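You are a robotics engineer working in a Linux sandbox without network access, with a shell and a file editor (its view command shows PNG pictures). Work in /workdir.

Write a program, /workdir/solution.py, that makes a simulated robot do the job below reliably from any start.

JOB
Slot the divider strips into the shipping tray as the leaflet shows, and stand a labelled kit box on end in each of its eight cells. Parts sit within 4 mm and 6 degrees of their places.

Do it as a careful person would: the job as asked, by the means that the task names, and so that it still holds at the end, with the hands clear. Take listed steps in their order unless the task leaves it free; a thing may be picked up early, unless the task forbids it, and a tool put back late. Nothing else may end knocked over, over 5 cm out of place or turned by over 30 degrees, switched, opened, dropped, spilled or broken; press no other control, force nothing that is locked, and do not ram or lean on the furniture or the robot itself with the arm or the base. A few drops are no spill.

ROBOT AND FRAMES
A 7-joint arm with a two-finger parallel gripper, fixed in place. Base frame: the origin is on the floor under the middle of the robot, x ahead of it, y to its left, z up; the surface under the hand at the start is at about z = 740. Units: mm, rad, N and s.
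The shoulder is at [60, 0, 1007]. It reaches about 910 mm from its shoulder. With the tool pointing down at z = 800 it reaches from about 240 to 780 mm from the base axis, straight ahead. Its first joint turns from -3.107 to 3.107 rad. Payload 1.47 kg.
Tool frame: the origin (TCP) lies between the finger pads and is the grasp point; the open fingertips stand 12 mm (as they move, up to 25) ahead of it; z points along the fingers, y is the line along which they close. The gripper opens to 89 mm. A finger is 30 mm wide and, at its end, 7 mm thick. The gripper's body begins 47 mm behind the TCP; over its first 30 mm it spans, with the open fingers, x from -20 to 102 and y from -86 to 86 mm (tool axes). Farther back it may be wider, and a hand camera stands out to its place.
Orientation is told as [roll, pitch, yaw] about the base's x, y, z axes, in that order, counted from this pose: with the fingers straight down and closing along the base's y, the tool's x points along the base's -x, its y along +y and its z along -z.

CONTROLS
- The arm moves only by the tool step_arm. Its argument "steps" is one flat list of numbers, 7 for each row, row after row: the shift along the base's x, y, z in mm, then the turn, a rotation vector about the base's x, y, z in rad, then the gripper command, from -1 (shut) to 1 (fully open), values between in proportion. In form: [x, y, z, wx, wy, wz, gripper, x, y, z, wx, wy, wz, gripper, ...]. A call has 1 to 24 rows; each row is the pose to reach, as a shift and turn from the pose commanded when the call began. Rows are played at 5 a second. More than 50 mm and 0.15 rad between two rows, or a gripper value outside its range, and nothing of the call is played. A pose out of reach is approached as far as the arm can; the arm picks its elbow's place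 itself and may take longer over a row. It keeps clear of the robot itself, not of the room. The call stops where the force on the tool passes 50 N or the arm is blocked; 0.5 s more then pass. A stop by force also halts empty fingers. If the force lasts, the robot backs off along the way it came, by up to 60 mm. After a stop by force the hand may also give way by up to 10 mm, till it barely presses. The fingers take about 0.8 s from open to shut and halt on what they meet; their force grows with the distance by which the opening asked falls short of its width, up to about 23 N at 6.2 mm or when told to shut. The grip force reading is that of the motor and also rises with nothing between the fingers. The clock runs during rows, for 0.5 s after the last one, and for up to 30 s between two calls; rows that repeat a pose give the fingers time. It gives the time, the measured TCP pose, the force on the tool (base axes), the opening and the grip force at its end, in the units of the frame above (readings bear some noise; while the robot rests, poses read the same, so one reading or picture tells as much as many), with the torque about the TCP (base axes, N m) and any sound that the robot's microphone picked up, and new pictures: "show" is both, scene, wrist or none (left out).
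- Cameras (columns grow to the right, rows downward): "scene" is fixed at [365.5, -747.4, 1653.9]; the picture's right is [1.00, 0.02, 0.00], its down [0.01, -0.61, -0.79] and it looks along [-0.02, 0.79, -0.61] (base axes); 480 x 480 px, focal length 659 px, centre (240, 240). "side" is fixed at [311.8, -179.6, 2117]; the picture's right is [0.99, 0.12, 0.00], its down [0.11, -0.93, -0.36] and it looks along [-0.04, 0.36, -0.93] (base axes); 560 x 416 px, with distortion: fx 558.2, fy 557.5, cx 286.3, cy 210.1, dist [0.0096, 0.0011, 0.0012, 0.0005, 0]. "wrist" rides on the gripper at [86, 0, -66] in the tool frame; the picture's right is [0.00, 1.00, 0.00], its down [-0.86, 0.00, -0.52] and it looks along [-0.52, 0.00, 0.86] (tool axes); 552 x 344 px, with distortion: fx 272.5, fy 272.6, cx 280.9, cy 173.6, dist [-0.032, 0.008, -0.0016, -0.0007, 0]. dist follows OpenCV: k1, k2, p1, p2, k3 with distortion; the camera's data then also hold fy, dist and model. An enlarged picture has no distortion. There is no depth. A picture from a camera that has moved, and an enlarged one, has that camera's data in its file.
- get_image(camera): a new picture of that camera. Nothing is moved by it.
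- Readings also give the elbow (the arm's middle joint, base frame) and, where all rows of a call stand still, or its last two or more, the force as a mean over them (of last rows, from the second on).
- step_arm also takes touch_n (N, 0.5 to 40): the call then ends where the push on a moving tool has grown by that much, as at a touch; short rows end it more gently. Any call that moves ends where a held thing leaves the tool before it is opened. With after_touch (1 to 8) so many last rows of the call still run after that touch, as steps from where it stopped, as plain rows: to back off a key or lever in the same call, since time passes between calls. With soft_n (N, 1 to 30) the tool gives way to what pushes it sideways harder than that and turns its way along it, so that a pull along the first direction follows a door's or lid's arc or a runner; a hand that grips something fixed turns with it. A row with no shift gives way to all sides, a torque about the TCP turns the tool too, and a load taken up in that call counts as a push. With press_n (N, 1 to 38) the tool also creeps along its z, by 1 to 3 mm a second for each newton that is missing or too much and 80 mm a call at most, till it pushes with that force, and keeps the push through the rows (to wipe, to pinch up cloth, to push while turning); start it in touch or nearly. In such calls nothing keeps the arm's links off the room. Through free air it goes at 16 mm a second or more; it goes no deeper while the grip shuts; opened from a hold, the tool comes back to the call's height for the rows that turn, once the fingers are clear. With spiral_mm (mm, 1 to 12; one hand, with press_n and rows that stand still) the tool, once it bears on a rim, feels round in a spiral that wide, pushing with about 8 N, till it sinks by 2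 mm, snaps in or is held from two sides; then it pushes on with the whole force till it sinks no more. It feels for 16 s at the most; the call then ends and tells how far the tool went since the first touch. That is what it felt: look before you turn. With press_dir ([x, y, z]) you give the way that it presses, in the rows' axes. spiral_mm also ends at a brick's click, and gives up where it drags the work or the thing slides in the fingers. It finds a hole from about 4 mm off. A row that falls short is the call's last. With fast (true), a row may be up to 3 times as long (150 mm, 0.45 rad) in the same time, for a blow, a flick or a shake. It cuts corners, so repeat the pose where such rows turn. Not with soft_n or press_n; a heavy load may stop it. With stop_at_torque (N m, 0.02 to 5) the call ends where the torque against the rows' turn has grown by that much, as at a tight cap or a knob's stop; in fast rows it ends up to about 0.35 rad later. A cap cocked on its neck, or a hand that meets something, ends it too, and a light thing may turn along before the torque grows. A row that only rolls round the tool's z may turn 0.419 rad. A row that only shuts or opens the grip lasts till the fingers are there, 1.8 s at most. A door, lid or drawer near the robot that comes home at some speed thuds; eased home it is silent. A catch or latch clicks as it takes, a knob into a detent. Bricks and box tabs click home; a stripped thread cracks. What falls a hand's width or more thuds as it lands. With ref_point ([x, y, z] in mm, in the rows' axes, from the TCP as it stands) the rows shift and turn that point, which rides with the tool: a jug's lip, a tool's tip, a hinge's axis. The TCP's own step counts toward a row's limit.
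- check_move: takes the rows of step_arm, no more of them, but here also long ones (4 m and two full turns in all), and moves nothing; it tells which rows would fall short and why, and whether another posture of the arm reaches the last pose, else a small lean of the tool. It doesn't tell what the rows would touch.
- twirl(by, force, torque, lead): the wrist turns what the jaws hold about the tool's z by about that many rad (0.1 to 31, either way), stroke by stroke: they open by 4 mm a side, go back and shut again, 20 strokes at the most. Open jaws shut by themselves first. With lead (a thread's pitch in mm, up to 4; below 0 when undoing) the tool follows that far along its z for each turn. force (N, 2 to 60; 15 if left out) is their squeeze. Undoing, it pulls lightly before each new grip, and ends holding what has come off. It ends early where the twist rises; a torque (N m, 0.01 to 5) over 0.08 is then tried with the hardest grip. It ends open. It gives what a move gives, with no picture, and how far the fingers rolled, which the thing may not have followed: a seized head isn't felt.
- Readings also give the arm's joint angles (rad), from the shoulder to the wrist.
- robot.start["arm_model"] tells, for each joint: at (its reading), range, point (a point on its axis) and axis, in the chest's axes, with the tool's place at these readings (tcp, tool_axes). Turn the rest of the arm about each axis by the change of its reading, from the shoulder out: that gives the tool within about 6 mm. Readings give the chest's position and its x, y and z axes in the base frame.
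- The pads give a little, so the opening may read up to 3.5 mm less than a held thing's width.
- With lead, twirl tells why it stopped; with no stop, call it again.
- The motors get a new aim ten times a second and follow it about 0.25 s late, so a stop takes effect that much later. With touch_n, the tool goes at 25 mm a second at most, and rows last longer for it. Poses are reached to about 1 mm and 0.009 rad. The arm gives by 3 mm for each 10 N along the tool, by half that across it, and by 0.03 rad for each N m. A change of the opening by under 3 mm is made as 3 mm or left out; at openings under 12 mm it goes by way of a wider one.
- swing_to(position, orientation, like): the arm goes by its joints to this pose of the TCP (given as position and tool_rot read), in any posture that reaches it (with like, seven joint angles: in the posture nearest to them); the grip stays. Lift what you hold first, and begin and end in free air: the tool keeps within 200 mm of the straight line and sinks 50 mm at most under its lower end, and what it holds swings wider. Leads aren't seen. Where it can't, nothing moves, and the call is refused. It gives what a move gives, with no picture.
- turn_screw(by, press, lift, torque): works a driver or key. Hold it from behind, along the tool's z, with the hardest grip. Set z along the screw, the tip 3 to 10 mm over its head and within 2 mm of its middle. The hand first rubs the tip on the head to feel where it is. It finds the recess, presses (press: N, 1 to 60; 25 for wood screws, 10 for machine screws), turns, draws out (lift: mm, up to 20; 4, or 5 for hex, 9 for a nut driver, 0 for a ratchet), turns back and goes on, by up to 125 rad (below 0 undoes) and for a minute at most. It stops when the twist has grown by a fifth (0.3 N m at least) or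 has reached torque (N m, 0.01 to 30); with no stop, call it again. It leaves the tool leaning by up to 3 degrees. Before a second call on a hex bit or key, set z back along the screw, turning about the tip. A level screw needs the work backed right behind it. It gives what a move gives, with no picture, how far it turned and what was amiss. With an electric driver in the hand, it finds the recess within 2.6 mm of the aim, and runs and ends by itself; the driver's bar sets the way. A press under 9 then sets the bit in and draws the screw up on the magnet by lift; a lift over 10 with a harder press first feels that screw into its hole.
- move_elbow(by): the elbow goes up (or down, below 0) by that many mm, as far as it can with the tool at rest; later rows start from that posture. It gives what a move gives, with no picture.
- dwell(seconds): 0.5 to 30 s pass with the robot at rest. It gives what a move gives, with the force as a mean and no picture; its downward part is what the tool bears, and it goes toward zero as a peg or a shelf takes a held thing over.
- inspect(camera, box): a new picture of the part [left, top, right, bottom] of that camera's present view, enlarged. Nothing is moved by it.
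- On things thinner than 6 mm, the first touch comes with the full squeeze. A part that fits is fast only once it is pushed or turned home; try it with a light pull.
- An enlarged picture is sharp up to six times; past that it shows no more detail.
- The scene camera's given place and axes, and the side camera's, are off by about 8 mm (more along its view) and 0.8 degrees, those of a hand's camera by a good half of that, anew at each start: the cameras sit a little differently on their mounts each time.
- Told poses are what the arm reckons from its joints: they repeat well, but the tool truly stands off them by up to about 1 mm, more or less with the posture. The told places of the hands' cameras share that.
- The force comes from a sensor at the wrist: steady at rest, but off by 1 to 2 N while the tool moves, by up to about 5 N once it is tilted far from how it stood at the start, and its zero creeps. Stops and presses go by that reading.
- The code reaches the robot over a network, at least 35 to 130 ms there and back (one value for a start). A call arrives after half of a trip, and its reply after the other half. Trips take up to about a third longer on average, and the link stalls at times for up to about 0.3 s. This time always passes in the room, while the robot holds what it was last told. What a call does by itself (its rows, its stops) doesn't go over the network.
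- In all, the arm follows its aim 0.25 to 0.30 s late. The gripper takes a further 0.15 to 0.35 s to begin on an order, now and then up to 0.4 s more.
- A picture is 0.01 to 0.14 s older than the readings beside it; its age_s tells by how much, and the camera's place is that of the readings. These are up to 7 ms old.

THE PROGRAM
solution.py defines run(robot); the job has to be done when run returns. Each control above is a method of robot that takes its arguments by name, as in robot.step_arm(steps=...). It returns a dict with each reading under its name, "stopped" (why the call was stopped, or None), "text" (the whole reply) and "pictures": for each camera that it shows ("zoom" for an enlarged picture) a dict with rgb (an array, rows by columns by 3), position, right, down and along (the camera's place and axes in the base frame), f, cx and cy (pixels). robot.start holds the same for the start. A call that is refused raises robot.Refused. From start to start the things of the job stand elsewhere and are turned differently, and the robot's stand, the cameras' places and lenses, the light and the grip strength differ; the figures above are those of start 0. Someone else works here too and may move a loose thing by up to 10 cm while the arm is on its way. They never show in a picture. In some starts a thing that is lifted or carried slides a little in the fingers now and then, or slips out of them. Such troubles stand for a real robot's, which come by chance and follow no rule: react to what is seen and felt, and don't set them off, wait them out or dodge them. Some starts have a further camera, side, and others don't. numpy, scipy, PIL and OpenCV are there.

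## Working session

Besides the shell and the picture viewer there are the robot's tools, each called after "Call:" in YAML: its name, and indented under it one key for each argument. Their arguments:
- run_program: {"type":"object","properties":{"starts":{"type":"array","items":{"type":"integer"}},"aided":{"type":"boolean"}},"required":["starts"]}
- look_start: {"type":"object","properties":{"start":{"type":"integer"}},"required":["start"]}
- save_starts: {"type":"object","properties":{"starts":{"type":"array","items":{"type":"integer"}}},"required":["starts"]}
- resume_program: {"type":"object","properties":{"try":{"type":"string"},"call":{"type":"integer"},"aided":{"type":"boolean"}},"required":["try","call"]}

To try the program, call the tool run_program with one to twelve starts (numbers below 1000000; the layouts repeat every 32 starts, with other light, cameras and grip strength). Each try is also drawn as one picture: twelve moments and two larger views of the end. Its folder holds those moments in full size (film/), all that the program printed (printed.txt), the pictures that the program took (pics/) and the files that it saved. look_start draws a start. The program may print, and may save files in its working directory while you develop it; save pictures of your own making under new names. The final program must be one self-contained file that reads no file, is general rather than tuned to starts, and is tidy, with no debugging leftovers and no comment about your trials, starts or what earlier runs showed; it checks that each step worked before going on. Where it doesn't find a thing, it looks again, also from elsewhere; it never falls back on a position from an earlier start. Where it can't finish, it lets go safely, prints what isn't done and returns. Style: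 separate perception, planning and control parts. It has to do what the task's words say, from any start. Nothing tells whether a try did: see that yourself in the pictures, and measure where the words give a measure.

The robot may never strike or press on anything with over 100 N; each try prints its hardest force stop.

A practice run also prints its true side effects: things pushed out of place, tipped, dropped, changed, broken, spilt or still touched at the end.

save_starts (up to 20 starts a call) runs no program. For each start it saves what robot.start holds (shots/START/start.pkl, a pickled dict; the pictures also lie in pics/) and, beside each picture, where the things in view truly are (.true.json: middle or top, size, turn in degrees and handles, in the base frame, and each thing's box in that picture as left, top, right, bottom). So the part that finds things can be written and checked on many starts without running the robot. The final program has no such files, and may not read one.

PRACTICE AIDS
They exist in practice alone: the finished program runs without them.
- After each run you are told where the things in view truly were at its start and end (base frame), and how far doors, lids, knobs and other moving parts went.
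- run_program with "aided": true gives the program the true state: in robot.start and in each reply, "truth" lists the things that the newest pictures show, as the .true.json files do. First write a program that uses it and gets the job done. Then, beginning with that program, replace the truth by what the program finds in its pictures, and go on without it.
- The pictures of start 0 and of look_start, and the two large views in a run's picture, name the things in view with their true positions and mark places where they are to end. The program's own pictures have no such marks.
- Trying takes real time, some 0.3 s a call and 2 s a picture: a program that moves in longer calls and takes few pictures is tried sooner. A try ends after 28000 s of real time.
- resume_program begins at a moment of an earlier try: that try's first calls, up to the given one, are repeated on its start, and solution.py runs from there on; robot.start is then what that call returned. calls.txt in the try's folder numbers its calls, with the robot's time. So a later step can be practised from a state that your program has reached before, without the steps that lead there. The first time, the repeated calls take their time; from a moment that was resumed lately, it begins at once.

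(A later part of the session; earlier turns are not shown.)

```bash
cd /workdir && cat src/00_geometry.py src/10_models.py src/15_hand.py
```

```text
"""Slots four divider strips into a shipping tray and stands a kit box in each of its eight cells.

The file has five parts: geometry and part models, perception, planning, control, and the job
that ties them together. Lengths are in mm, angles in rad, poses are 4 x 4 matrices.
"""
import collections
import contextlib
import copy
import functools
import itertools

import cv2
import numpy as np
from scipy import ndimage
from scipy.interpolate import interp1d
from scipy.optimize import least_squares
from scipy.spatial import ConvexHull
from scipy.spatial.transform import Rotation, Slerp

# ======================================================================================
# Geometry
# ======================================================================================

X, Y, Z = np.eye(3)
DEG = np.pi / 180
HALF_TURN = np.diag([-1.0, -1.0, 1.0, 1.0])


def wrap(angle):
    return (angle + np.pi) % (2 * np.pi) - np.pi


def unit(v):
    return v / np.maximum(np.linalg.norm(v, axis=-1, keepdims=True), 1e-9)


def turn(rotvec):
    return Rotation.from_rotvec(rotvec).as_matrix()


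def rotvec_of(matrix):
    return Rotation.from_matrix(matrix[:3, :3]).as_rotvec()


def swing_between(a, b):
    """The least turn (rotation vector) that takes one direction to another."""
    axis = np.cross(a, b)
    return unit(axis) * np.arctan2(np.linalg.norm(axis), a @ b)


def pose(place=(0, 0, 0), axes=np.eye(3)):
    result = np.eye(4)
    result[:3, :3], result[:3, 3] = axes, place
    return result


def level_pose(x, y, z, yaw):
    return pose((x, y, z), turn(Z * yaw))


def inverse(frame):
    return pose(-frame[:3, :3].T @ frame[:3, 3], frame[:3, :3].T)


def apply(frame, points):
    return np.asarray(points, float) @ frame[:3, :3].T + frame[:3, 3]


def shifted(frame, shift):
    return pose(frame[:3, 3] + shift, frame[:3, :3])


def turned_about(frame, point, rotvec):
    rotation = turn(rotvec)
    return pose(point - rotation @ point, rotation) @ frame


def nudged(frame, step):
    """The pose after a small shift (step[:3]) and turn (step[3:]) along its own axes."""
    return frame @ pose(step[:3], turn(step[3:]))


def yaw_of(frame):
    return np.arctan2(frame[1, 0], frame[0, 0])


def tilt_of(frame):
    return np.arccos(np.clip(frame[2, 2], -1, 1))


def apart(a, b):
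    """Distance and angle between two poses."""
    return np.linalg.norm(a[:3, 3] - b[:3, 3]), np.linalg.norm(rotvec_of(inverse(a) @ b))


def is_near(a, b, distance, degrees):
    return np.all(np.less(apart(a, b), (distance, degrees * DEG)))


def depth_inside(outline, points):
    """How far points lie inside a convex outline on the level."""
    return -(points[..., :2] @ outline.equations[:, :2].T + outline.equations[:, 2]).max(axis=-1)


class Block:
    """A cuboid, given by the pose of its middle and its half sizes."""

    def __init__(self, frame, half):
        self.frame, self.half = frame, np.asarray(half, float)

    @classmethod
    def between(cls, low, high):
        low, high = np.asarray(low, float), np.asarray(high, float)
        return cls(pose((low + high) / 2), np.abs(high - low) / 2)

    def at(self, frame):
        return Block(frame @ self.frame, self.half)

    def grown(self, margin):
        return Block(self.frame, self.half + margin)

    def corners(self):
        return apply(self.frame, np.array(list(itertools.product((-1, 1), repeat=3))) * self.half)

    def skin(self, spacing, edges_only=False):
        """Points spread over the faces."""
        ticks = [np.linspace(-h, h, int(np.ceil(2 * h / spacing)) + 1) for h in self.half]
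        points = np.stack(np.meshgrid(*ticks), axis=-1).reshape(-1, 3)
        return apply(self.frame, points[np.isclose(np.abs(points), self.half).sum(axis=1) > edges_only])

    def distance(self, points):
        """How far points lie outside (above 0) or inside (below 0)."""
        excess = np.abs(apply(inverse(self.frame), points)) - self.half
        return np.linalg.norm(np.maximum(excess, 0), axis=-1) + np.minimum(excess.max(axis=-1), 0)

    def hides(self, points, eye):
        """Which of the points it hides from the eye."""
        back = inverse(self.frame)
        start = apply(back, points)
        ray = apply(back, eye) - start
        ray[np.abs(ray) < 1e-9] = 1e-9
        a, b = (-self.half - start) / ray, (self.half - start) / ray
        enter, leave = np.minimum(a, b).max(axis=-1), np.maximum(a, b).min(axis=-1)
        return (enter < leave) & (leave > 0) & (enter < 1)


# ======================================================================================
# Part models. A part's origin is the middle of its foot, x runs along it and z points up.
# ======================================================================================

TABLE = 740.0                     # height of the table top
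TRAY_SIZE = (230.0, 216.0, 70.0)
BOX_SIZE = (98.0, 42.0, 150.0)
WALL = 10.0                       # tray wall with its grooved liner
FLOOR = 5.0                       # tray floor, and the bottom of the holder's slots
PITCH = 50.0                      # from one cross strip to the next
GREY, BROWN, WARM = (0.3, 0.4, 0.3), (1.3, -0.5, -0.3), (1.5, 0.0, -1.5)
EDGE, EITHER, BEAD = range(3)     # brighter on its inward side; brighter on either side; a bright line

# Two short lines (their middles, and their common run) of which the first looks brighter from the side
# `facing`. Marks tell a part's top from its foot.
Mark = collections.namedtuple("Mark", "bright dark run facing channel")


class Model:
    """What a part looks like: points on its edges and bright lines, and the blocks that hide them.

    `channel` weighs red, green and blue so that the part stands out bright.
    """

    def __init__(self, name, size, channel, spacing):
        self.name, self.size = name, np.asarray(size, float)
        self.channel, self.spacing = tuple(channel), spacing
        self.hull = Block(pose(Z * self.size[2] / 2), self.size / 2)
        self.opaque, self.straights, self.marks = [], [], []
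        self.points, self.tangents, self.across, self.facing = (np.zeros((0, 3)) for _ in range(4))
        self.widths, self.weights, self.kinds = np.zeros(0), np.zeros(0), np.zeros(0, int)

    def skin(self):
        return self.hull.skin(8.0)

    @property
    def pieces(self):
        return [self]

    def at(self, frame):
        """The model's looks at a pose."""
        moved = copy.copy(self)
        moved.points, moved.opaque = apply(frame, self.points), [block.at(frame) for block in self.opaque]
        moved.tangents, moved.across, moved.facing = np.array([self.tangents, self.across, self.facing]) @ frame[:3, :3].T
        return moved

    def add(self, kind, corners, across=(0, 0, 0), width=0.0, facing=(0, 0, 0), weight=1.0):
        """A line through the corners, which shows only from the side `facing` if that is given.

        `across` points inward from an edge, or draws a bead out sideways.
        """
        corners = np.asarray(corners, float)
        lengths = np.linalg.norm(np.diff(corners, axis=0), axis=1)
        marks = np.concatenate([[0], np.cumsum(lengths)])
        count = max(3, int(round(marks[-1] / self.spacing)))
        where = (np.arange(count) + 0.5) / count * marks[-1]
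        piece = np.searchsorted(marks, where) - 1
        tangents = unit(np.diff(corners, axis=0))[piece]
        self.points = np.vstack([self.points, corners[piece] + tangents * (where - marks[piece])[:, None]])
        self.tangents = np.vstack([self.tangents, tangents])
        self.across = np.vstack([self.across, np.tile(across, (count, 1))])
        self.facing = np.vstack([self.facing, np.tile(facing, (count, 1))])
        self.widths = np.append(self.widths, np.full(count, width))
        self.weights = np.append(self.weights, np.full(count, weight))
        self.kinds = np.append(self.kinds, np.full(count, kind))
        self.straights += [corners[k:k + 2] for k in np.flatnonzero(lengths > 30)]

    def outline(self, kind, corners):
        """The sides of a rectangle."""
        corners = np.asarray(corners, float)
        for a, b in zip(corners, np.roll(corners, -1, axis=0)):
            self.add(kind, [a, b], unit(corners.mean(axis=0) - (a + b) / 2))


def tray_model(contents=()):
    """The tray with the parts that are seated in it. Its rim doesn't stand out from its outer faces."""
    model = Model("tray", TRAY_SIZE, BROWN, 4.0)
    height = Z * TRAY_SIZE[2]
    for out, along, grooves in ((X, Y, (-PITCH, 0, PITCH)), (Y, X, (0,))):
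        half_out, half_along = model.hull.half @ out, model.hull.half @ along
        for side in (out, -out):
            outer, inner = side * half_out + height, side * (half_out - WALL) + height
            ends = [outer - along * half_along, outer + along * half_along]
            model.add(EDGE, ends, -side, facing=-side)
            model.add(EDGE, ends - height, Z, facing=side)
            stops = [WALL - half_along - 4, *grooves, half_along - WALL + 4]
            for a, b in zip(stops, stops[1:]):
                model.add(EDGE, [inner + along * (a + 7), inner + along * (b - 7)], side)
            model.opaque.append(Block.between(inner - along * half_along - height, ends[1]))
    model.opaque += [part.block for part in contents]
    strips = [part for part in contents if part.model is not BOX]
    if len(strips) == 4:
        for strip, side, half in itertools.product(strips, (-1, 1), (-1, 1)):
            ends = apply(strip.block.frame, strip.block.half * [(0.05 * half, side, 1), (0.9 * half, side, 1)])
            if all(box.block.distance(ends).max() > 9 for box in contents if box.model is BOX):
                model.add(EDGE, ends, -side * strip.frame[:3, 1])
    return model


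def strip_model(name, length, upper_slots, lower_slots):
    model = Model(name, (length, 4.0, 88.0), GREY, 4.0)
    model.opaque.append(model.hull)
    end, face, top = length / 2, 2.0, 88.0
    stops = [-end - 6, *upper_slots, end + 6]
    for side in (-1, 1):
        y, x = side * face, side * end
        for a, b in zip(stops, stops[1:]):
            model.add(EDGE, [(a + 7, y, top), (b - 7, y, top)], -side * Y)
        model.add(EDGE, [(x, -0.6, top), (x, 0.6, top)], -side * X, weight=5.0)
        model.add(EITHER, [(x, -0.6, 0), (x, 0.6, 0)], weight=5.0)
        model.add(EITHER, [(-end, y, top), (-end, y, 0), (end, y, 0), (end, y, top)])
        for slots, low, high in ((upper_slots, top / 2, top - 4), (lower_slots, 4, top / 2)):
            for slot, flank in itertools.product(slots, (-2.75, 2.75)):
                model.add(EITHER, [(slot + flank, y, low), (slot + flank, y, high)])
                gap = np.array([slot, y, (low + high) / 2])
                model.marks.append(Mark(gap + 3 * flank * X, gap, 14 * Z, side * Y, GREY))
    return model


def rounded_ring(y, left, right, bottom, top, bend):
    """The corners of a rounded rectangle across the y axis."""
    middles = [(right - bend, top - bend), (left + bend, top - bend),
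               (left + bend, bottom + bend), (right - bend, bottom + bend)]
    ring = [(x + bend * np.cos(angle), y, z + bend * np.sin(angle))
            for quarter, (x, z) in enumerate(middles)
            for angle in (quarter + np.linspace(0, 1, 5)) * np.pi / 2]
    return ring + ring[:1]


def box_model():
    """A clear box with its lid and label toward -y and its latches toward x.

    Inside are a tan carton and a teal one, which has a pale diamond on its top.
    """
    model = Model("kit box", BOX_SIZE, (0.5, 0.0, 0.5), 4.0)
    model.opaque.append(Block.between((-40, -17, -2), (38, 17, 131)))
    model.add(BEAD, rounded_ring(20.1, -42.6, 40.4, 5.1, 144.9, 8.8), width=1.7)
    model.add(BEAD, rounded_ring(-10.4, -47.8, 46.1, 0.2, 149.8, 13.5), 2 * Y, width=2.0)
    model.add(BEAD, rounded_ring(-19.6, -46.3, 44.1, 1.8, 148.2, 11.4), width=2.5)
    model.add(BEAD, rounded_ring(-20.2, -31.7, 29.5, 18.5, 131.5, 2.0), width=1.2)
    diamond = np.array([28.3, 6.7, 132.6])
    model.outline(EDGE, [diamond + 6.1 * tip for tip in (X, Y, -X, -Y)])
    model.marks = [Mark((9, -20.5, 94), (-10, -20.5, 56), 6 * Z, -Y, GREY),
                   Mark((-28, -5, 75), (28, -4, 75), 25 * Z, -Y, WARM),
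                   Mark((-15, 15, 66), (28, 17, 66), 22 * Z, Y, WARM),
                   Mark((48, -4, 116), (48, -4, 95), 4 * Z, X, GREY),
                   Mark((48, -4, 32), (48, -4, 53), 4 * Z, X, GREY),
                   Mark((-39, 5, 75), (-45, 20, 75), 20 * Z, -X, WARM),
                   Mark(diamond, diamond + (7, 7, 0), 2 * X, Z, GREY)]
    return model


def leaflet_model():
    """An A3 board that leans back; its origin is the middle of its lower edge."""
    model = Model("leaflet", (420.0, 4.0, 297.0), GREY, 10.0)
    lean = pose(4.8 * Z, turn(-29.3 * DEG * X))
    model.hull = model.hull.at(lean)
    model.outline(EDGE, apply(lean, [(-210, 0, 0), (210, 0, 0), (210, 0, 297), (-210, 0, 297)]))
    return model


def holder_model():
    """The wooden block in whose slots the strips stand."""
    model = Model("strip holder", (120.0, 230.0, 22.0), BROWN, 4.0)
    model.opaque.append(model.hull)
    model.outline(EDGE, [(-60, -115, 22), (60, -115, 22), (60, 115, 22), (-60, 115, 22)])
    return model


class Thing:
    """A model at a pose."""

    def __init__(self, model, frame):
        self.model, self.frame = model, frame

    @property
    def block(self):
        return self.model.hull.at(self.frame)

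    @property
    def middle(self):
        return self.block.frame[:3, 3]

    @property
    def upright(self):
        return tilt_of(self.frame) < 7 * DEG

    def overlaps(self, other, gap=3.0):
        """Whether the two can't both be there."""
        core = Block(self.block.frame, np.maximum(self.block.half - 7, 0.1))
        return other.block.distance(core.skin(8.0)).min() < gap


class Group:
    """Several things that are fitted as one model."""

    def __init__(self, things):
        self.pieces = [thing.model.at(thing.frame) for thing in things]
        self.points = np.vstack([piece.points for piece in self.pieces])
        opaque = [block for piece in self.pieces for block in piece.opaque]
        for piece in self.pieces:
            piece.opaque = opaque


TRAY, BOX, LEAFLET, HOLDER = tray_model(), box_model(), leaflet_model(), holder_model()
WHITE = strip_model("white strip", 203.0, (-PITCH, 0, PITCH), ())
BEIGE = strip_model("beige strip", 217.0, (), (0,))

# The places in the tray's frame, in the leaflet's order: the white strip, the beige strips across
# it, the left column of boxes and then the right one, with their labels to the front.
PLACES = [Thing(WHITE, level_pose(0, 0, FLOOR + 2, 90 * DEG)),
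          *(Thing(BEIGE, level_pose(0, row * PITCH, FLOOR + 2, 0)) for row in (1, 0, -1)),
          *(Thing(BOX, level_pose(x, row * PITCH, FLOOR, 0))
            for x in (-53.5, 53.5) for row in (1.5, 0.5, -0.5, -1.5))]


# ======================================================================================
# Model of the arm and the hand
# ======================================================================================

SHOULDER = np.array([60.0, 0.0, 1007.0])
UPPER_ARM, FOREARM, WRIST_OFFSET, FOREARM_KINK = 298.0, 351.0, 76.0, 12.75 * DEG
STRETCH = UPPER_ARM + FOREARM - 5
LAST_JOINT = -247.0 * Z   # in the tool frame
PADS = pose(12 * Z)       # the middle of the pads, in the tool frame
TWIST_LIMIT = 155 * DEG
FULL_OPENING = 89.0
MAST_BEARING = 97 * DEG   # beyond this, the elbow comes near the mast on the robot's stand


def fingertips(opening):
    """How far the fingertips stand ahead of the TCP; the fingers swing on 55 mm links."""
    return np.sqrt(55 ** 2 - (opening / 2 - 9) ** 2) - 30


def finger_blocks(opening):
    """The fingers in the tool frame: their thin ends, their shanks and their knuckles."""
    tip, inside = fingertips(opening), opening / 2
    return [Block.between((-half_width, side * inside, tip - start), (half_width, side * (inside + thick), tip - end))
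            for side in (-1, 1)
            for half_width, thick, start, end in ((15, 7, 0, 7), (16, 12, 7, 40), (20, 32, 40, 75))]


def body_blocks(opening):
    """The fingers' links, the gripper's body, the camera and the wrist, in the tool frame."""
    links = opening / 2 + 42
    return [Block.between((-20, -links, -110), (20, links, -47)), Block.between((-40, -65, -175), (40, 65, -77)),
            Block.between((20, -48, -110), (108, 48, -47)), Block.between((-50, -50, -300), (50, 50, -175))]


@functools.lru_cache
def hand_points(opening):
    return np.vstack([block.skin(7.0) for block in finger_blocks(opening)]
                     + [block.skin(*how) for block in body_blocks(opening) for how in ((20.0,), (7.0, True))])


def arm_blocks(tool, elbow):
    """The column, the upper arm and the forearm, roughly."""
    joints = [np.r_[SHOULDER[:2], TABLE], SHOULDER, np.asarray(elbow), apply(tool, LAST_JOINT)]
    return [Block(pose((a + b) / 2, turn(swing_between(Z, b - a))), (65, 65, np.linalg.norm(b - a) / 2 + 50))
            for a, b in zip(joints, joints[1:])]


def pointing_down(heading):
    """Tool axes with the fingers straight down and the camera's side toward `heading`."""
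    return turn(Z * heading) @ np.diag([1.0, -1.0, -1.0])


def lean_and_heading(tool):
    """Splits a tool's orientation into a lean (rotation vector) and the heading before that lean."""
    lean = swing_between(-Z, tool[:3, 2])
    return lean, yaw_of(turn(-lean) @ tool[:3, :3])


def bearing(point):
    return np.arctan2(point[1] - SHOULDER[1], point[0] - SHOULDER[0])


def radius(point):
    return np.hypot(point[0] - SHOULDER[0], point[1] - SHOULDER[1])


def polar(angle, distance, height):
    return np.array([SHOULDER[0] + distance * np.cos(angle), SHOULDER[1] + distance * np.sin(angle), height])


def lean_of(tool):
    return np.pi - tilt_of(tool)


def twist(tool):
    """How far the last joint is wound from the middle of its range, if the tool doesn't lean much."""
    return wrap(lean_and_heading(tool)[1] - bearing(apply(tool, LAST_JOINT)))


def spare_reach(tool):
    """How much further the arm could stretch at this tool pose."""
    last_joint = apply(tool, LAST_JOINT) - SHOULDER
    along = last_joint @ tool[:3, 2]
    return STRETCH - np.hypot(along, np.linalg.norm(last_joint - along * tool[:3, 2]) - WRIST_OFFSET)


class Posture:
    """The arm at a tool pose, with its elbow up and in its upright plane.

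    A tool that is tipped within that plane can bend the wrist backward; otherwise the forearm rolls round.
    """

    def __init__(self, tool, in_plane=False):
        axis, last_joint = tool[:3, 2], apply(tool, LAST_JOINT) - SHOULDER
        forearm = unit(last_joint)
        for _ in range(4):
            out = unit(np.cross(axis, np.cross(Z, last_joint)) if in_plane else forearm - (forearm @ axis) * axis)
            wrist = last_joint - WRIST_OFFSET * out
            span, ahead = np.clip(np.linalg.norm(wrist), 100, STRETCH), unit(wrist * (1, 1, 0))
            slope = (np.arctan2(wrist[2], wrist @ ahead) - FOREARM_KINK
                     - np.arccos((FOREARM ** 2 + span ** 2 - UPPER_ARM ** 2) / (2 * FOREARM * span)))
            forearm = np.cos(slope) * ahead + np.sin(slope) * Z
        self.spine = SHOULDER + wrist - np.outer((0, 60, 120, 180), forearm)
        bend = np.arccos(forearm @ axis)
        roll = np.arccos(np.clip(unit(np.cross(forearm, axis)) @ np.cross(Z, ahead), -1, 1))
        wound = twist(tool) + wrap(np.arctan2(np.cross(tool[:3, 0], out) @ axis, out @ tool[:3, 0]) - twist(tool))
        self.easy = (np.linalg.norm(wrist) < STRETCH and wrist @ ahead > 200 + 130 * in_plane and bearing(self.spine[0]) < MAST_BEARING
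                     and (in_plane or 25 * DEG < bend < 165 * DEG and roll < 125 * DEG)
                     and max(abs(wound), abs(twist(tool))) < TWIST_LIMIT)
```

```bash
cd /workdir && cat src/30_plan.py src/33_grips.py
```

```text
# ======================================================================================
# Planning: routes
# ======================================================================================

def within_reach(tool, pivot=None):
    """The tool pose, leaned outward about the pivot as far as is needed to reach it."""
    pivot = apply(tool, 40 * Z) if pivot is None else pivot
    axis = unit(np.cross(pivot - SHOULDER, Z))
    for angle in np.arange(0, 50, 0.5) * DEG:
        leaned = turned_about(tool, pivot, axis * angle)
        if spare_reach(leaned) > 0:
            break
    return leaned


def raised(tool, by):
    return within_reach(shifted(tool, by * Z))


def way_up(tool, height):
    """Tool poses that lift the hand off the work and then bring it upright at a height."""
    rise = max(height - tool[2, 3], 0)
    clear = raised(tool, min(rise, 50 if lean_of(tool) > 40 * DEG else 150))
    top = raised(pose(tool[:3, 3], pointing_down(lean_and_heading(tool)[1])), rise)
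    return sweep(tool, clear) + sweep(clear, top)


def sweep(start, goal, inward=0.0):
    """Tool poses from start to goal round the arm's first axis, wound the way the last joint allows."""
    ends = []
    for tool in (start, goal):
        lean, heading = lean_and_heading(tool)
        angle = bearing(tool[:3, 3])
        wound = angle + twist(tool)
        ends.append([angle, radius(tool[:3, 3]), tool[2, 3], wound + wrap(heading - wound), *lean])
    count = int(max(apart(start, goal)[0] / 12, abs(ends[1][3] - ends[0][3]) / 0.08)) + 2
    values = np.linspace(*ends, count)
    values[:, 1] -= inward * np.sin(np.linspace(0, np.pi, count))
    return [within_reach(pose(polar(*value[:3]), turn(value[4:]) @ pointing_down(value[3])))
            for value in values[1:-1]] + [goal]


def gaps(points, frames, blocks, most):
    """For each block nearby, its distance (up to `most`) from points that are carried through these poses."""
    cloud = np.concatenate([apply(frame, points) for frame in frames])
    low, high = cloud.min(axis=0), cloud.max(axis=0)
    for block in blocks:
        middle, extent = block.frame[:3, 3], np.abs(block.frame[:3, :3]) @ block.half + abs(most)
        if np.all((middle + extent > low) & (middle - extent < high)):
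            near = cloud[cloud[:, 2] < middle[2] + extent[2]]
            yield block.distance(near[(np.abs(near - middle) < extent).all(axis=1)]).min(initial=most)


def clearance(points, frames, blocks, most):
    return min(gaps(points, frames, blocks, most), default=most)


def is_clear(points, frames, blocks, margin):
    return all(gap >= margin for gap in gaps(points, frames, blocks, margin))


def plan_route(start, goal, points, blocks, margin):
    """Legs from start to goal: up, across at the lowest height that keeps the margin, and down."""
    best, widest = None, 4.0
    for rise, inward in itertools.product((0, 15, 30, 45, 60, 80, 100, 125, 150, 175, 220, 280), (0, 50, 110)):
        height = goal[2, 3] + rise
        first, last = raised(start, max(height - start[2, 3], 0)), raised(goal, rise)
        across = sweep(first, last, inward)
        room = clearance(points, [first, *across], blocks, margin)
        if room > widest + 1 or room >= margin:
            best, widest = [sweep(start, first), across, sweep(last, goal)], room
        if room >= margin:
            break
    return best


def view_pose(camera_on_tool, point, distance, twisted, pitch):
    """The tool pose that has the point a little above the picture's middle, clear of the fingers."""
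    axes = pointing_down(bearing(point) + twisted) @ turn(Y * pitch)
    camera = pose(axes=axes) @ camera_on_tool
    return within_reach(pose(point - apply(camera, (0, -0.09 * distance, distance)), axes), point)


def lifting_spot(scene, part):
    """Where a part is best lifted: beside the tray, away from the table's edges and well within reach."""
    side = np.sign(apply(inverse(scene.tray.frame), part.middle)[0])
    return apply(scene.tray.frame, (205 * side, 15, part.model.size[2] / 2))


def low_way(scene, box, tool):
    """Tool poses that carry a held box just over the table toward its lifting spot, as far as the way is clear."""
    way = (lifting_spot(scene, box) - box.middle) * (1, 1, 0)
    points = np.vstack([hand_points(BOX.size[1]), apply(inverse(tool) @ box.frame, BOX.skin)])
    blocks = scene.blocks(but=box)
    margin = max(clearance(points, [tool], blocks, 12.0) - 1, 3.0)
    steps = (shifted(tool, distance * unit(way)) for distance in np.arange(10, np.linalg.norm(way), 10))
    return list(itertools.takewhile(lambda step: spare_reach(step) > 0 and is_clear(points, [step], blocks, margin), steps))


# ======================================================================================
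# Planning: grips, and how parts go into the tray
# ======================================================================================

class Grip:
    """A way to take a part: tool poses in its frame, the last of them where the fingers shut.

    A grip takes the part by its faces, unless it has a `depth`: then it takes a strip by its long
    edges and reaches that far past its upper face.
    """

    def __init__(self, approach, opening, cost, depth=None):
        self.approach, self.opening, self.cost, self.depth = approach, opening, cost, depth
        self.tool, self.hold = approach[-1], inverse(approach[-1])


@functools.lru_cache
def top_grips(model):
    """Grips on a standing part, square ones cheapest; the others are for where the arm has to lean.

    A strip is taken off its middle: there the fingers miss the strip that crosses it, and the camera
    sees its near end.
    """
    offset, bite = {BOX: (0.0, 32.0), WHITE: (27.0, 36.0), BEIGE: (34.0, 36.0)}[model]
    grips = []
    for side, pitch, skew in itertools.product((1, -1), range(-28, 29, 4), range(-24, 25, 2)):
        for gap, aside, less, cost in ((16, 0, 0, 0), (9, 0, 0, 6), (9, 0, 12, 30), (9, 2.5, 0, 40), (9, -2.5, 0, 40)):
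            height = model.size[2] - bite + less + fingertips(model.size[1])
            square = pose((side * offset, aside, height), pointing_down(0 if side > 0 else np.pi))
            tool = turned_about(square, apply(square, 15 * Z), (skew * X + pitch * Y) * DEG)
            grips.append(Grip([shifted(tool, 40 * Z), tool], model.size[1] + gap + abs(skew) // 4 * 2,
                              cost + abs(pitch) + 2 * abs(skew) + 10 * (skew != 0)))
    return grips


@functools.lru_cache
def rim_grips(model):
    """Grips from all round a part's rim."""
    along, up = ((-16, -8, 0, 8, 16), (40, 58, 75, 92, 110, 128)) if model is BOX else ((-95, -45, 45, 95), (10, 30, 58, 78))
    grips = []
    for x, z, pitch, heading in itertools.product(along, up, range(-180, 180, 15), (0, np.pi)):
        tool = pose((x, 0, z), turn(pitch * DEG * Y) @ pointing_down(heading)) @ inverse(PADS)
        if is_clear(model.skin, [inverse(tool)], body_blocks(0), 6.0):
            cost = np.hypot(x, z - model.size[2] / 2) / 4 + abs(pitch) / 2 + 4 * (x * tool[0, 0] < 0)
            approach = [tool @ pose(-back * Z) for back in (70, 35, 0)]
            grips += [Grip(approach, model.size[1] + gap, cost + extra) for gap, extra in ((22, 0), (11, 12))]
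    return grips


@functools.lru_cache
def edge_grips(model):
    """Grips on a strip that lies flat. It only just fits into the open hand, so one finger goes down
    beside it first and pushes it a little, and then the other one is swung down."""
    grips = []
    half_width, thickness = model.size[2] / 2, model.size[1]
    for face, heading, side, x in itertools.product((1, -1), (0, np.pi), (1, -1), (0, -20, 20, -45, 45, -70, 70)):
        underside = model.hull.frame @ pose(x * X, turn(face * np.pi / 2 * X)) @ pose(-thickness / 2 * Z)
        for depth, cost in ((16, 0), (10, 8), (1, 45)):
            level = pose((thickness - depth + fingertips(FULL_OPENING)) * Z, pointing_down(heading))
            rolled = turned_about(level, -side * half_width * Y, side * np.arcsin((depth + 8) / FULL_OPENING) * X)
            steps = ((rolled, -4, 45), (rolled, -4, 0), (rolled, 1, 0), (level, 4 + 4 * (depth < thickness), 0))
            grip = Grip([underside @ shifted(tool, (0, side * y, z)) for tool, y, z in steps],
                        FULL_OPENING, 60 + cost + abs(x) * 0.7, depth)
            grip.hold = inverse(underside @ level)
            grips.append(grip)
    return grips


def bite_of(model, hold):
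    """How far the fingertips reach over the top edge of a held part."""
    return model.size[2] - apply(inverse(hold), fingertips(model.size[1]) * Z)[2]


def is_balanced(model, frame, hold, leeway=0.0):
    """Whether a part that is held so at this pose hangs under the pads; else a box's weight turns it between them."""
    lever = (frame @ (inverse(hold) @ PADS - model.hull.frame))[:2, 3]
    return model is not BOX or np.linalg.norm(lever) < 19 + leeway + 14 * fit_for_tray(model, hold)


def can_lower(model, frame, hold, leeway=0.0):
    """Whether a part that is held so can be put down at this pose, given room."""
    most_lean = leeway + (77 if model is BOX else 94)
    return lean_of(frame @ inverse(hold)) < most_lean * DEG and is_balanced(model, frame, hold, leeway)


def fit_for_tray(model, hold):
    """Whether a part that is held so can be put into the tray: flat between the pads, and by its top edge."""
    offset, bite = abs(inverse(hold)[0, 3]), bite_of(model, hold)
    if model is BOX:
        return abs(hold[2, 1]) < 2 * DEG and lean_of(hold) < 18 * DEG and 17 < bite < 45
    return lean_of(hold) < 36 * DEG and 8 < bite < 50 and (18 if model is BEIGE else 0) < offset < 70


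def placing_pose(model, target, hold, tray):
    """The pose in which a held part is best brought to the target, and what speaks against it.

    The camera sees the tray best from outside its rim.
    """
    options = []
    for frame in like_poses(model, target):
        tool = frame @ inverse(hold)
        inward = tool[:3, 0] @ (tray[:3, 3] - target[:3, 3]) > 20
        awkward = abs(twist(tool)) > TWIST_LIMIT or spare_reach(shifted(tool, 100 * Z)) < 0
        options.append((frame, 5 * inward + abs(twist(tool)) + 100 * awkward))
    return min(options, key=lambda option: option[1])


def entry_height(scene, place):
    """How far above its place a part is when it enters, and when it is clear of all that is in the tray."""
    tops = [TRAY_SIZE[2]] + [other.block.corners()[:, 2].max() for other in scene.seated]
    return max(top for top in tops if top < BOX.size[2]) - place.frame[2, 3], max(tops) - place.frame[2, 3]


def release_offset(scene, place, hold):
    """Where to let go, from the place (tray's axes): beside a seated box only the fingertips have room."""
    sides = [np.sign(other.frame[1, 3] - place.frame[1, 3]) for other in scene.seated
             if other.model is place.model is BOX and apart(other.frame, place.frame)[0] < 1.1 * PITCH]
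    if not sides:
        return -2.0 * Z
    return np.array([0, -0.5 * sum(sides), bite_of(BOX, hold) + 16 * abs(hold[0, 2]) - 6.5])
```

```bash
cd /workdir && cat src/36_moves.py src/40_control.py
```

```text
# ======================================================================================
# Planning: what to do next
# ======================================================================================

Take = collections.namedtuple("Take", "part grip")
Roll = collections.namedtuple("Roll", "part hinge tool")    # tips a flat box up about the x axis of `hinge`
Slide = collections.namedtuple("Slide", "part opening path")
VEER = 9   # degrees to the right; a box that is tipped toward the robot this way leads the elbow away from the mast


class Room:
    """The free space round a part."""

    def __init__(self, scene, part):
        self.scene, self.part = scene, part
        self.things = scene.blocks(but=part)
        floor = Block(shifted(scene.tray.frame, FLOOR / 2 * Z), (*TRAY.hull.half[:2], FLOOR / 2))
        self.blocks = [Block.between((-2000, -2000, 0), (2000, 2000, TABLE)), floor, *self.things]
        outline = scene.table.points[scene.table.vertices]
        self.bounds = ConvexHull(np.vstack([outline, outline + (SHOULDER - scene.tray.middle)[:2]]))

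    def admits(self, tools, opening, margin=2.0, in_plane=False):
        """Whether the hand can come down from above to the first of the tool poses and go through the rest."""
        if not is_clear(hand_points(opening), tools[-1:], self.blocks, margin):
            return False
        postures = [Posture(tool, in_plane) for tool in tools]
        if not all(posture.easy for posture in postures):
            return False
        spines = np.vstack([posture.spine for posture in postures])
        low = np.vstack([apply(tool, hand_points(opening)) for tool in tools])
        descent = [shifted(tools[0], rise * Z) for rise in (30, 60, 100, 150)]
        return (depth_inside(self.bounds, low[low[:, 2] < TABLE + 300]).min() > -25
                and is_clear(spines, [np.eye(4)], self.blocks, 65.0)
                and is_clear(hand_points(opening), descent + tools, self.blocks, margin))

    def bears(self, frame, inset):
        """Whether the part's middle would be that far from the table's edges."""
        return depth_inside(self.scene.table, Thing(self.part.model, frame).middle) > inset


def standing_grips(room, place):
    """The grips at the top of a standing part that the arm reaches and that have room, with their costs, best first."""
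    part, scene, options = room.part, room.scene, []
    for grip in top_grips(part.model):
        tool = part.frame @ grip.tool
        if min(spare_reach(tool), spare_reach(shifted(tool, 25 * Z))) > 1 and abs(twist(tool)) < TWIST_LIMIT:
            placing = placing_pose(part.model, scene.target(place), grip.hold, scene.tray.frame)[1]
            options.append((grip.cost + placing + 0.5 * abs(twist(tool)), grip))
    for cost, grip in sorted(options, key=lambda option: option[0])[:600]:
        if is_clear(hand_points(grip.opening), part.frame @ grip.approach, room.things, 2.0):
            yield cost, grip


def open_grips(room, frame, grips):
    """Those of the grips that the hand gets to if the part is at this pose, best first."""
    leans = [lean_of(frame @ grip.tool) / DEG for grip in grips]
    for lean, grip in sorted(zip(leans, grips), key=lambda option: option[1].cost + option[0] ** 2 / 180):
        if (lean < 94 and is_balanced(room.part.model, frame, grip.hold)
                and room.admits(list(frame @ grip.approach), grip.opening, 1.5 if grip.depth else 3.0)):
            yield grip


def all_grips(model):
    return rim_grips(model) + ([] if model is BOX else edge_grips(model))


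def clear_spots(room):
    """Points on the table that are well within reach; roomy ones first, then those near the part."""
    start, blocks = room.part.middle, [room.scene.tray.block, *room.things]
    spots = [np.r_[start[:2] + shift, TABLE] for shift in itertools.product(range(-600, 601, 50), repeat=2)]
    return sorted((spot for spot in spots if 400 < radius(spot) < 660 and room.bears(pose(spot), 85)),
                  key=lambda spot: np.linalg.norm(spot - start) - 4 * clearance([spot], [np.eye(4)], blocks, 150.0))


def box_rests(room, attitudes):
    """Poses for a box on a clear part of the table."""
    start, blocks = room.part.middle, [room.scene.tray.block, *room.things]
    facing = yaw_of(room.part.frame[:, 1:]) - np.pi / 2
    for spot, yaw, attitude in itertools.product(clear_spots(room), sorted(range(-150, 181, 30), key=abs), attitudes):
        frame = level_pose(*spot, facing + bearing(spot) - bearing(start) + yaw * DEG) @ attitude
        if is_clear(BOX.skin, [frame], blocks, 22.0):
            yield frame


def strip_rests(room):
    """Poses for a strip across the top of a standing box, from where it can be taken by its top edge."""
    model = room.part.model
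    grips = [grip for grip in rim_grips(model) if fit_for_tray(model, grip.hold) and lean_of(grip.hold) < 20 * DEG]
    flat = pose((0, model.size[2] / 2 - 6, BOX.size[2] + model.size[1] / 2), turn(np.pi / 2 * X))
    boxes = [box for box in room.scene.loose if box.model is BOX and box.upright]
    for yaw, box in itertools.product(sorted(range(0, 360, 15), key=lambda yaw: abs(np.sin(2 * yaw * DEG))), boxes):
        frame = box.frame @ level_pose(0, 0, 0, yaw * DEG) @ flat
        if is_clear(model.skin, [shifted(frame, 12 * Z)], room.things, 9.0) and any(open_grips(room, frame, grips)):
            yield from like_poses(model, frame)


def rests_of(room):
    """Lists of poses in which a part can be put down for a better grip, those nearest to the goal first.

    A box is turned by a quarter at a time: from its head to a side, and from there to its foot.
    """
    if room.part.model is not BOX:
        yield list(itertools.islice(strip_rests(room), 30))
        return
    stages = [[pose(BOX.size[axis] / 2 * Z, turn(angle * DEG * Y)) @ inverse(BOX.hull.frame) for angle in angles]
              for axis, angles in ((2, [0]), (0, [90, -90]), (2, [180]))]
    yield list(box_rests(room, stages[0]))
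    for better, attitudes in zip(stages, stages[1:]):
        grips = [grip for grip, frame in itertools.product(rim_grips(BOX), better) if can_lower(BOX, frame, grip.hold)
                 and apply(frame @ grip.tool, hand_points(grip.opening))[:, 2].min() > 3]
        yield list(itertools.islice((rest for rest in box_rests(room, attitudes) if any(open_grips(room, rest, grips))), 40))


def way_out(tool):
    """The shift that takes the opened fingers off a part."""
    return 45 * Z if abs(tool[2, 1]) < 0.5 else -60 * tool[:3, 2]


def choose_rest(room, rests, hold, opening, leeway=0.0):
    """The first of the rests to which a part that is held so can be brought, or None.

    The fingertips may land a little before a strip does.
    """
    slack = leeway + (2 if room.part.model is BOX else 9)
    for rest in rests:
        tool = rest @ inverse(hold)
        if (can_lower(room.part.model, rest, hold, leeway)
                and room.admits([shifted(tool, way_out(tool)), shifted(tool, slack * Z)], opening)):
            return rest
    return None


def takes_of(room):
    """Ways to take a fallen part and bring it into the tray or to a rest."""
    part = room.part
    grips = list(itertools.islice(open_grips(room, part.frame, all_grips(part.model)), 60))
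    yield from (Take(part, grip) for grip in grips if fit_for_tray(part.model, grip.hold))
    for rests in rests_of(room) if grips else ():
        rests = [rest for rest in rests if not is_near(rest, part.frame, 40, 25)]
        yield from (Take(part, grip) for grip in grips if choose_rest(room, rests, grip.hold, grip.opening) is not None)


def rolled(move, degrees):
    """The tool pose when a box has been tipped by this much."""
    return turned_about(move.tool, move.hinge[:3, 3], move.hinge[:3, 0] * degrees * DEG)


def rolls_of(room):
    """Ways to tip a box that lies flat, too wide for the hand, onto its side: one finger on it, one against it."""
    (width, height), frame = BOX.size[:2], room.part.frame
    if room.part.model is not BOX or room.part.block.corners()[:, 2].max() > TABLE + height + 5:
        return
    tip = np.array([0, width, height - FULL_OPENING * np.sin(16 * DEG)])
    for way, heading in itertools.product((0, np.pi), repeat=2):
        hinge = level_pose(*room.part.middle[:2], TABLE, yaw_of(frame[:, 2:]) + way) @ pose(-width / 2 * Y)
        level = pose(tip + (0, -FULL_OPENING / 2, fingertips(FULL_OPENING)), pointing_down(heading))
        move = Roll(room.part, hinge, hinge @ turned_about(level, tip, -16 * DEG * X))
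        landing = shifted(frame, -70 * hinge[:3, 1])
        tools = [shifted(rolled(move, degrees), -push * hinge[:3, 1])
                 for degrees, push in ((0, -8), (20, 10), (40, 12), (60, 15), (78, 25))]
        in_plane = abs(wrap(yaw_of(hinge[:, 1:]) - bearing(room.part.middle) - VEER * DEG)) < 6 * DEG
        if (room.bears(landing, 70) and is_clear(BOX.skin, [frame, landing], room.things, 6.0)
                and room.admits(tools, FULL_OPENING, 0.5, in_plane)):
            yield move


def slide_ways(part):
    """Series of small moves that slide a part, easiest first.

    A part that could topple best goes lengthwise. A flat box may be turned into line with the arm, or across it.
    """
    flat = abs(part.frame[2, 1]) > 0.7
    lengthwise = yaw_of(part.frame[:, 2:]) if flat else yaw_of(part.frame[:, 1:]) + np.pi / 2
    slants = np.array((0, 20, -20, 40, -40, 90 + VEER) if flat and part.model is BOX else ()) * DEG
    options = []
    for distance, way in itertools.product((50, 90, 135, 190, 260, 340), np.arange(0, 360, 22.5) * DEG):
        shift = distance * turn((lengthwise + way) * Z)[:, 0]
        for yaw in (0, *wrap(2 * (bearing(part.middle + shift) - lengthwise + slants)) / 2):
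            options.append((distance * (1 if flat else 1 + 4 * abs(np.sin(way))) + 130 * abs(yaw), shift, yaw))
    for _, shift, yaw in sorted(options, key=lambda option: option[0]):
        shares = np.linspace(0, 1, int(max(np.linalg.norm(shift) / 8, abs(yaw) / 0.04)))
        yield [turned_about(pose(share * shift), part.middle + share * shift, turned * Z)
               for share, turned in zip(shares, np.interp(shares, (0.3, shares[-3]), (0, yaw)))]


def slide_along(room, steps):
    """The move that slides a part so under the fingertips, or None if the hand has no room for it."""
    part = room.part
    flat = abs(part.frame[2, 1]) > 0.7
    plumb = part.middle - 12 * (not flat) * unit(apply(steps[-1], part.middle) - part.middle) + np.outer(range(130), Z)
    top, opening = plumb[part.block.distance(plumb) < 0][-1:], 50.0 * flat
    for top, twisted in itertools.product(top, (0, 45, -45, 90, -90, 135, -135)):
        tool = pose(top + (40 + fingertips(opening)) * Z, pointing_down(bearing(top) + twisted * DEG))
        tool = shifted(within_reach(tool, top + 40 * Z), -50 * Z)
        tool = shifted(within_reach(tool, top - 10 * Z), 10 * Z)
        if room.admits(list(steps @ shifted(tool, 4 * Z)), opening):
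            return Slide(part, opening, list(steps @ tool))
    return None


def is_handy(room, frame, place):
    """Whether the hand could get at the part if it were at this pose."""
    there = copy.copy(room)
    there.part = Thing(room.part.model, frame)
    if there.part.upright:
        return any(standing_grips(there, place))
    return any(rolls_of(there)) or any(open_grips(room, frame, all_grips(room.part.model)))


def slides_of(room, place):
    """Ways to slide a part to where the hand can get at it, or else nearer to a roomy spot."""
    part, nearer = room.part, []
    spot = next(iter(clear_spots(room)), lifting_spot(room.scene, part))
    margin = clearance(part.model.skin, [part.frame], room.things, 5.0) - 1.5
    for steps in slide_ways(part):
        frames = steps @ part.frame
        if not room.bears(frames[-1], 60) or not is_clear(part.model.skin, frames, room.things, margin):
            continue
        if all(is_handy(room, frame, place) for frame in frames[[-1, -3]]):
            yield from filter(None, [slide_along(room, steps[:-1])])
        gain = np.linalg.norm(part.middle - spot) - np.linalg.norm(apply(steps[-1], part.middle) - spot)
        nearer += [(round(gain), steps)] * int(gain > 20)
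    yield from filter(None, (slide_along(room, steps) for _, steps in sorted(nearer, key=lambda option: -option[0])))


def moves_toward(scene, place):
    """For each loose part and kind of move, the moves that bring the filling of a place nearer; best first.

    What rests on other things or lies over the tray comes before the standing parts. What lies on the table
    comes after them, when there is more room.
    """
    rooms = sorted((Room(scene, part) for part in scene.loose if part.model is place.model),
                   key=lambda room: -room.part.middle[2])
    fallen = [room for room in rooms if not room.part.upright]
    shaft = Block(scene.tray.frame, TRAY.hull.half + (0, 0, 300))
    over_tray = [room for room in fallen if not is_clear(place.model.skin, [room.part.frame], [shaft], -4.0)]
    urgent = [room for room in fallen if room in over_tray or room.part.middle[2] > TABLE + 80
              or np.abs(room.part.frame[2, :3]).max() < 0.99]
    yield from (takes_of(room) for room in urgent)
    yield from (slides_of(room, place) for room in over_tray)
    standing = []
    for room in (room for room in rooms if room.part.upright):
        options = list(itertools.islice(standing_grips(room, place), 3))
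        distance = np.linalg.norm(room.part.middle - lifting_spot(scene, room.part))
        standing += [(cost + distance / 4, [Take(room.part, grip) for _, grip in options]) for cost, _ in options[:1]]
    yield from (takes for _, takes in sorted(standing, key=lambda option: option[0]))
    yield from (takes_of(room) for room in fallen if room not in urgent)
    yield from (rolls_of(room) for room in fallen)
    yield from (slides_of(room, place) for room in rooms if room not in over_tray)


def next_move(scene, place, tried):
    """The best move, or None. Where a kind of move was tried on a part in vain, another of that kind is taken."""
    for moves in map(iter, moves_toward(scene, place)):
        move = next(moves, None)
        if move:
            failures = sum(kind is type(move) and is_near(frame, move.part.frame, 15, 17) for kind, frame in tried)
            if failures < 3:
                return [move, *itertools.islice(moves, failures)][-1]
    return None


# ======================================================================================
# Control
# ======================================================================================

class Trouble(Exception):
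    """A step didn't go as planned."""


class Arm:
    """Moves the tool through poses and works the gripper."""

    ROW_TIME, ROW_TURN, ROWS = 0.2, 0.14, 20

    def __init__(self, robot):
        self.robot = robot
        self.reading = robot.start
        self.asked_opening = robot.start["opening"]

    @property
    def tool(self):
        spin = Rotation.from_euler("xyz", self.reading["tool_rot"]).as_matrix()
        return pose(self.reading["position"], spin @ pointing_down(np.pi))

    @property
    def opening(self):
        return self.reading["opening"]

    def _call(self, control, **arguments):
        """Makes a call; tells whether it ended early at a touch that was asked for."""
        try:
            self.reading = control(**arguments)
        except self.robot.Refused as refusal:
            raise Trouble(f"a move was refused: {refusal}") from refusal
        stopped = self.reading["stopped"]
        if stopped and not ("touch_n" in arguments and "as was asked" in stopped):
            raise Trouble(f"the arm {stopped}")
        return bool(stopped)

    def _play(self, rows, **options):
        start, steps = self.tool, []
        give = np.linalg.norm(self.reading["contact_force"])
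        for row in rows:
            steps += [*(row[:3, 3] - start[:3, 3]), *rotvec_of(row[:3, :3] @ start[:3, :3].T),
                      np.clip(2 * self.asked_opening / FULL_OPENING - 1, -1, 1)]
        touched = self._call(self.robot.step_arm, steps=[float(value) for value in steps], **options)
        if not touched and "press_n" not in options and not is_near(self.tool, rows[-1], 6 + give, 3):
            raise Trouble("the arm fell short of its goal")
        return touched

    def follow(self, path, speed=200.0, touch=None):
        """Goes through tool poses, easing in and out; with `touch` (N) it tells whether it ended at a touch."""
        path = [self.tool, *path]
        lengths = [max(np.divide(apart(a, b), (speed * self.ROW_TIME, self.ROW_TURN))) for a, b in zip(path, path[1:])]
        marks = np.concatenate([[0], np.cumsum(np.maximum(lengths, 1e-6))])
        places = interp1d(marks, np.array(path)[:, :3, 3], axis=0)
        turns = Slerp(marks, Rotation.from_matrix(np.array(path)[:, :3, :3]))
        cuts = np.linspace(0, marks[-1], int(marks[-1] // self.ROWS) + 2)
        for begin, end in zip(cuts, cuts[1:]):
            count = int(np.ceil(end - begin))
            paces = np.ones(count) if touch else np.r_[0.3, 0.7, np.ones(count - 1), 0.6, 0.2, 0]
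            stops = np.minimum(begin + (end - begin) * np.cumsum(paces) / paces.sum(), end)
            rows = [pose(place, axes) for place, axes in zip(places(stops), turns(stops).as_matrix())]
            if self._play(rows, **({"touch_n": touch} if touch else {})):
                return True
        return False

    def move(self, goal, **how):
        return self.follow([goal], **how)

    def settle(self, goal):
        """Goes to a pose and takes out most of what the arm misses it by."""
        for share in (1.0, 0.6, 0.6):
            distance, angle = apart(self.tool, goal)
            if distance < 0.55 and angle < 0.005:
                break
            miss = inverse(self.tool) @ goal
            share = share if distance > 1.5 else 0.6
            self.move(nudged(self.tool, share * np.r_[miss[:3, 3], rotvec_of(miss)]), speed=80.0)

    def press(self, force, path=(), rows=4):
        """Presses down on what the fingers touch, and keeps that push along a path of close poses."""
        start = self.tool
        pressing = {"press_n": force, "press_dir": [0, 0, -1]}
        if rows:
            self._play([start] * rows, **pressing)
        for first in range(0, len(path), self.ROWS):
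            sunk = self.tool[2, 3] - (path[first - 1] if first else start)[2, 3]
            self._play([shifted(tool, sunk * Z) for tool in path[first:first + self.ROWS]], **pressing)

    def grip(self, opening):
        self.asked_opening = opening
        self._play([self.tool])

    @property
    def askew(self):
        """Whether the elbow has drifted out of the arm's upright plane."""
        return abs(self.reading["joint angles"][2]) > 0.35

    def raise_elbow(self):
        """Brings the elbow back toward the arm's plane, with the tool at rest."""
        if self.askew:
            self._call(self.robot.move_elbow, by=150)

    def swing(self, goal):
        """Goes by the joints to a pose in free air, and has the elbow in the arm's plane there."""
        joints = self.reading["joint angles"]
        spin = Rotation.from_matrix(goal[:3, :3] @ pointing_down(np.pi).T)
        like = [bearing(apply(goal, LAST_JOINT)), joints[1], 0, joints[3], 0, abs(joints[5]), -twist(goal)]
        self._call(self.robot.swing_to, position=goal[:3, 3].tolist(), orientation=spin.as_euler("xyz").tolist(),
                   like=[float(angle) for angle in like])


class Cameras:
    """Takes views with the hand's camera and with the fixed one."""

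    def __init__(self, robot, arm):
        self.robot, self.arm = robot, arm
        self.mount = np.eye(4)   # how the hand's camera sits, from its told pose
        self.offset = None       # the move from the fixed camera's told pose to its true one, once known
        self.first = {name: View(robot.start["pictures"][name], np.eye(4)) for name in ("wrist", "scene")}
        self.on_tool = inverse(arm.tool) @ self.first["wrist"].told

    def near(self):
        reply = self.robot.inspect(camera="wrist", box=[0, 0, *self.first["wrist"].rgb.shape[1::-1]])
        fingers = [block.grown(0.5).at(self.arm.tool) for block in finger_blocks(self.arm.opening + 2)]
        return View(reply["pictures"]["zoom"], self.mount, fingers)

    def afar(self, point, span=380.0):
        """An enlarged view from the fixed camera, `span` mm wide round a point."""
        arm, whole = self.arm, self.first["scene"]
        offset = np.eye(4) if self.offset is None else self.offset
        pixel, depth = whole.project(apply(inverse(offset), point))
        size = np.array(whole.rgb.shape[1::-1])
        half = int(min(span * whole.focal / depth, *size) / 2)
        middle = np.clip(pixel.astype(int), half, size - half)
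        reply = self.robot.inspect(camera="scene", box=np.r_[middle - half, middle + half].tolist())
        hand = [block.at(arm.tool) for block in finger_blocks(arm.opening) + body_blocks(arm.opening)]
        view = View(reply["pictures"]["zoom"], np.eye(4), hand + arm_blocks(arm.tool, arm.reading["elbow"]))
        view.mount = inverse(view.told) @ offset @ view.told
        return view

    def fixed(self, point):
        """The fixed camera's view of a point in a list, which is empty unless that camera's pose is known well."""
        return [] if self.offset is None else [self.afar(point)]

    def both(self, point):
        return [self.near(), *self.fixed(point)]
```

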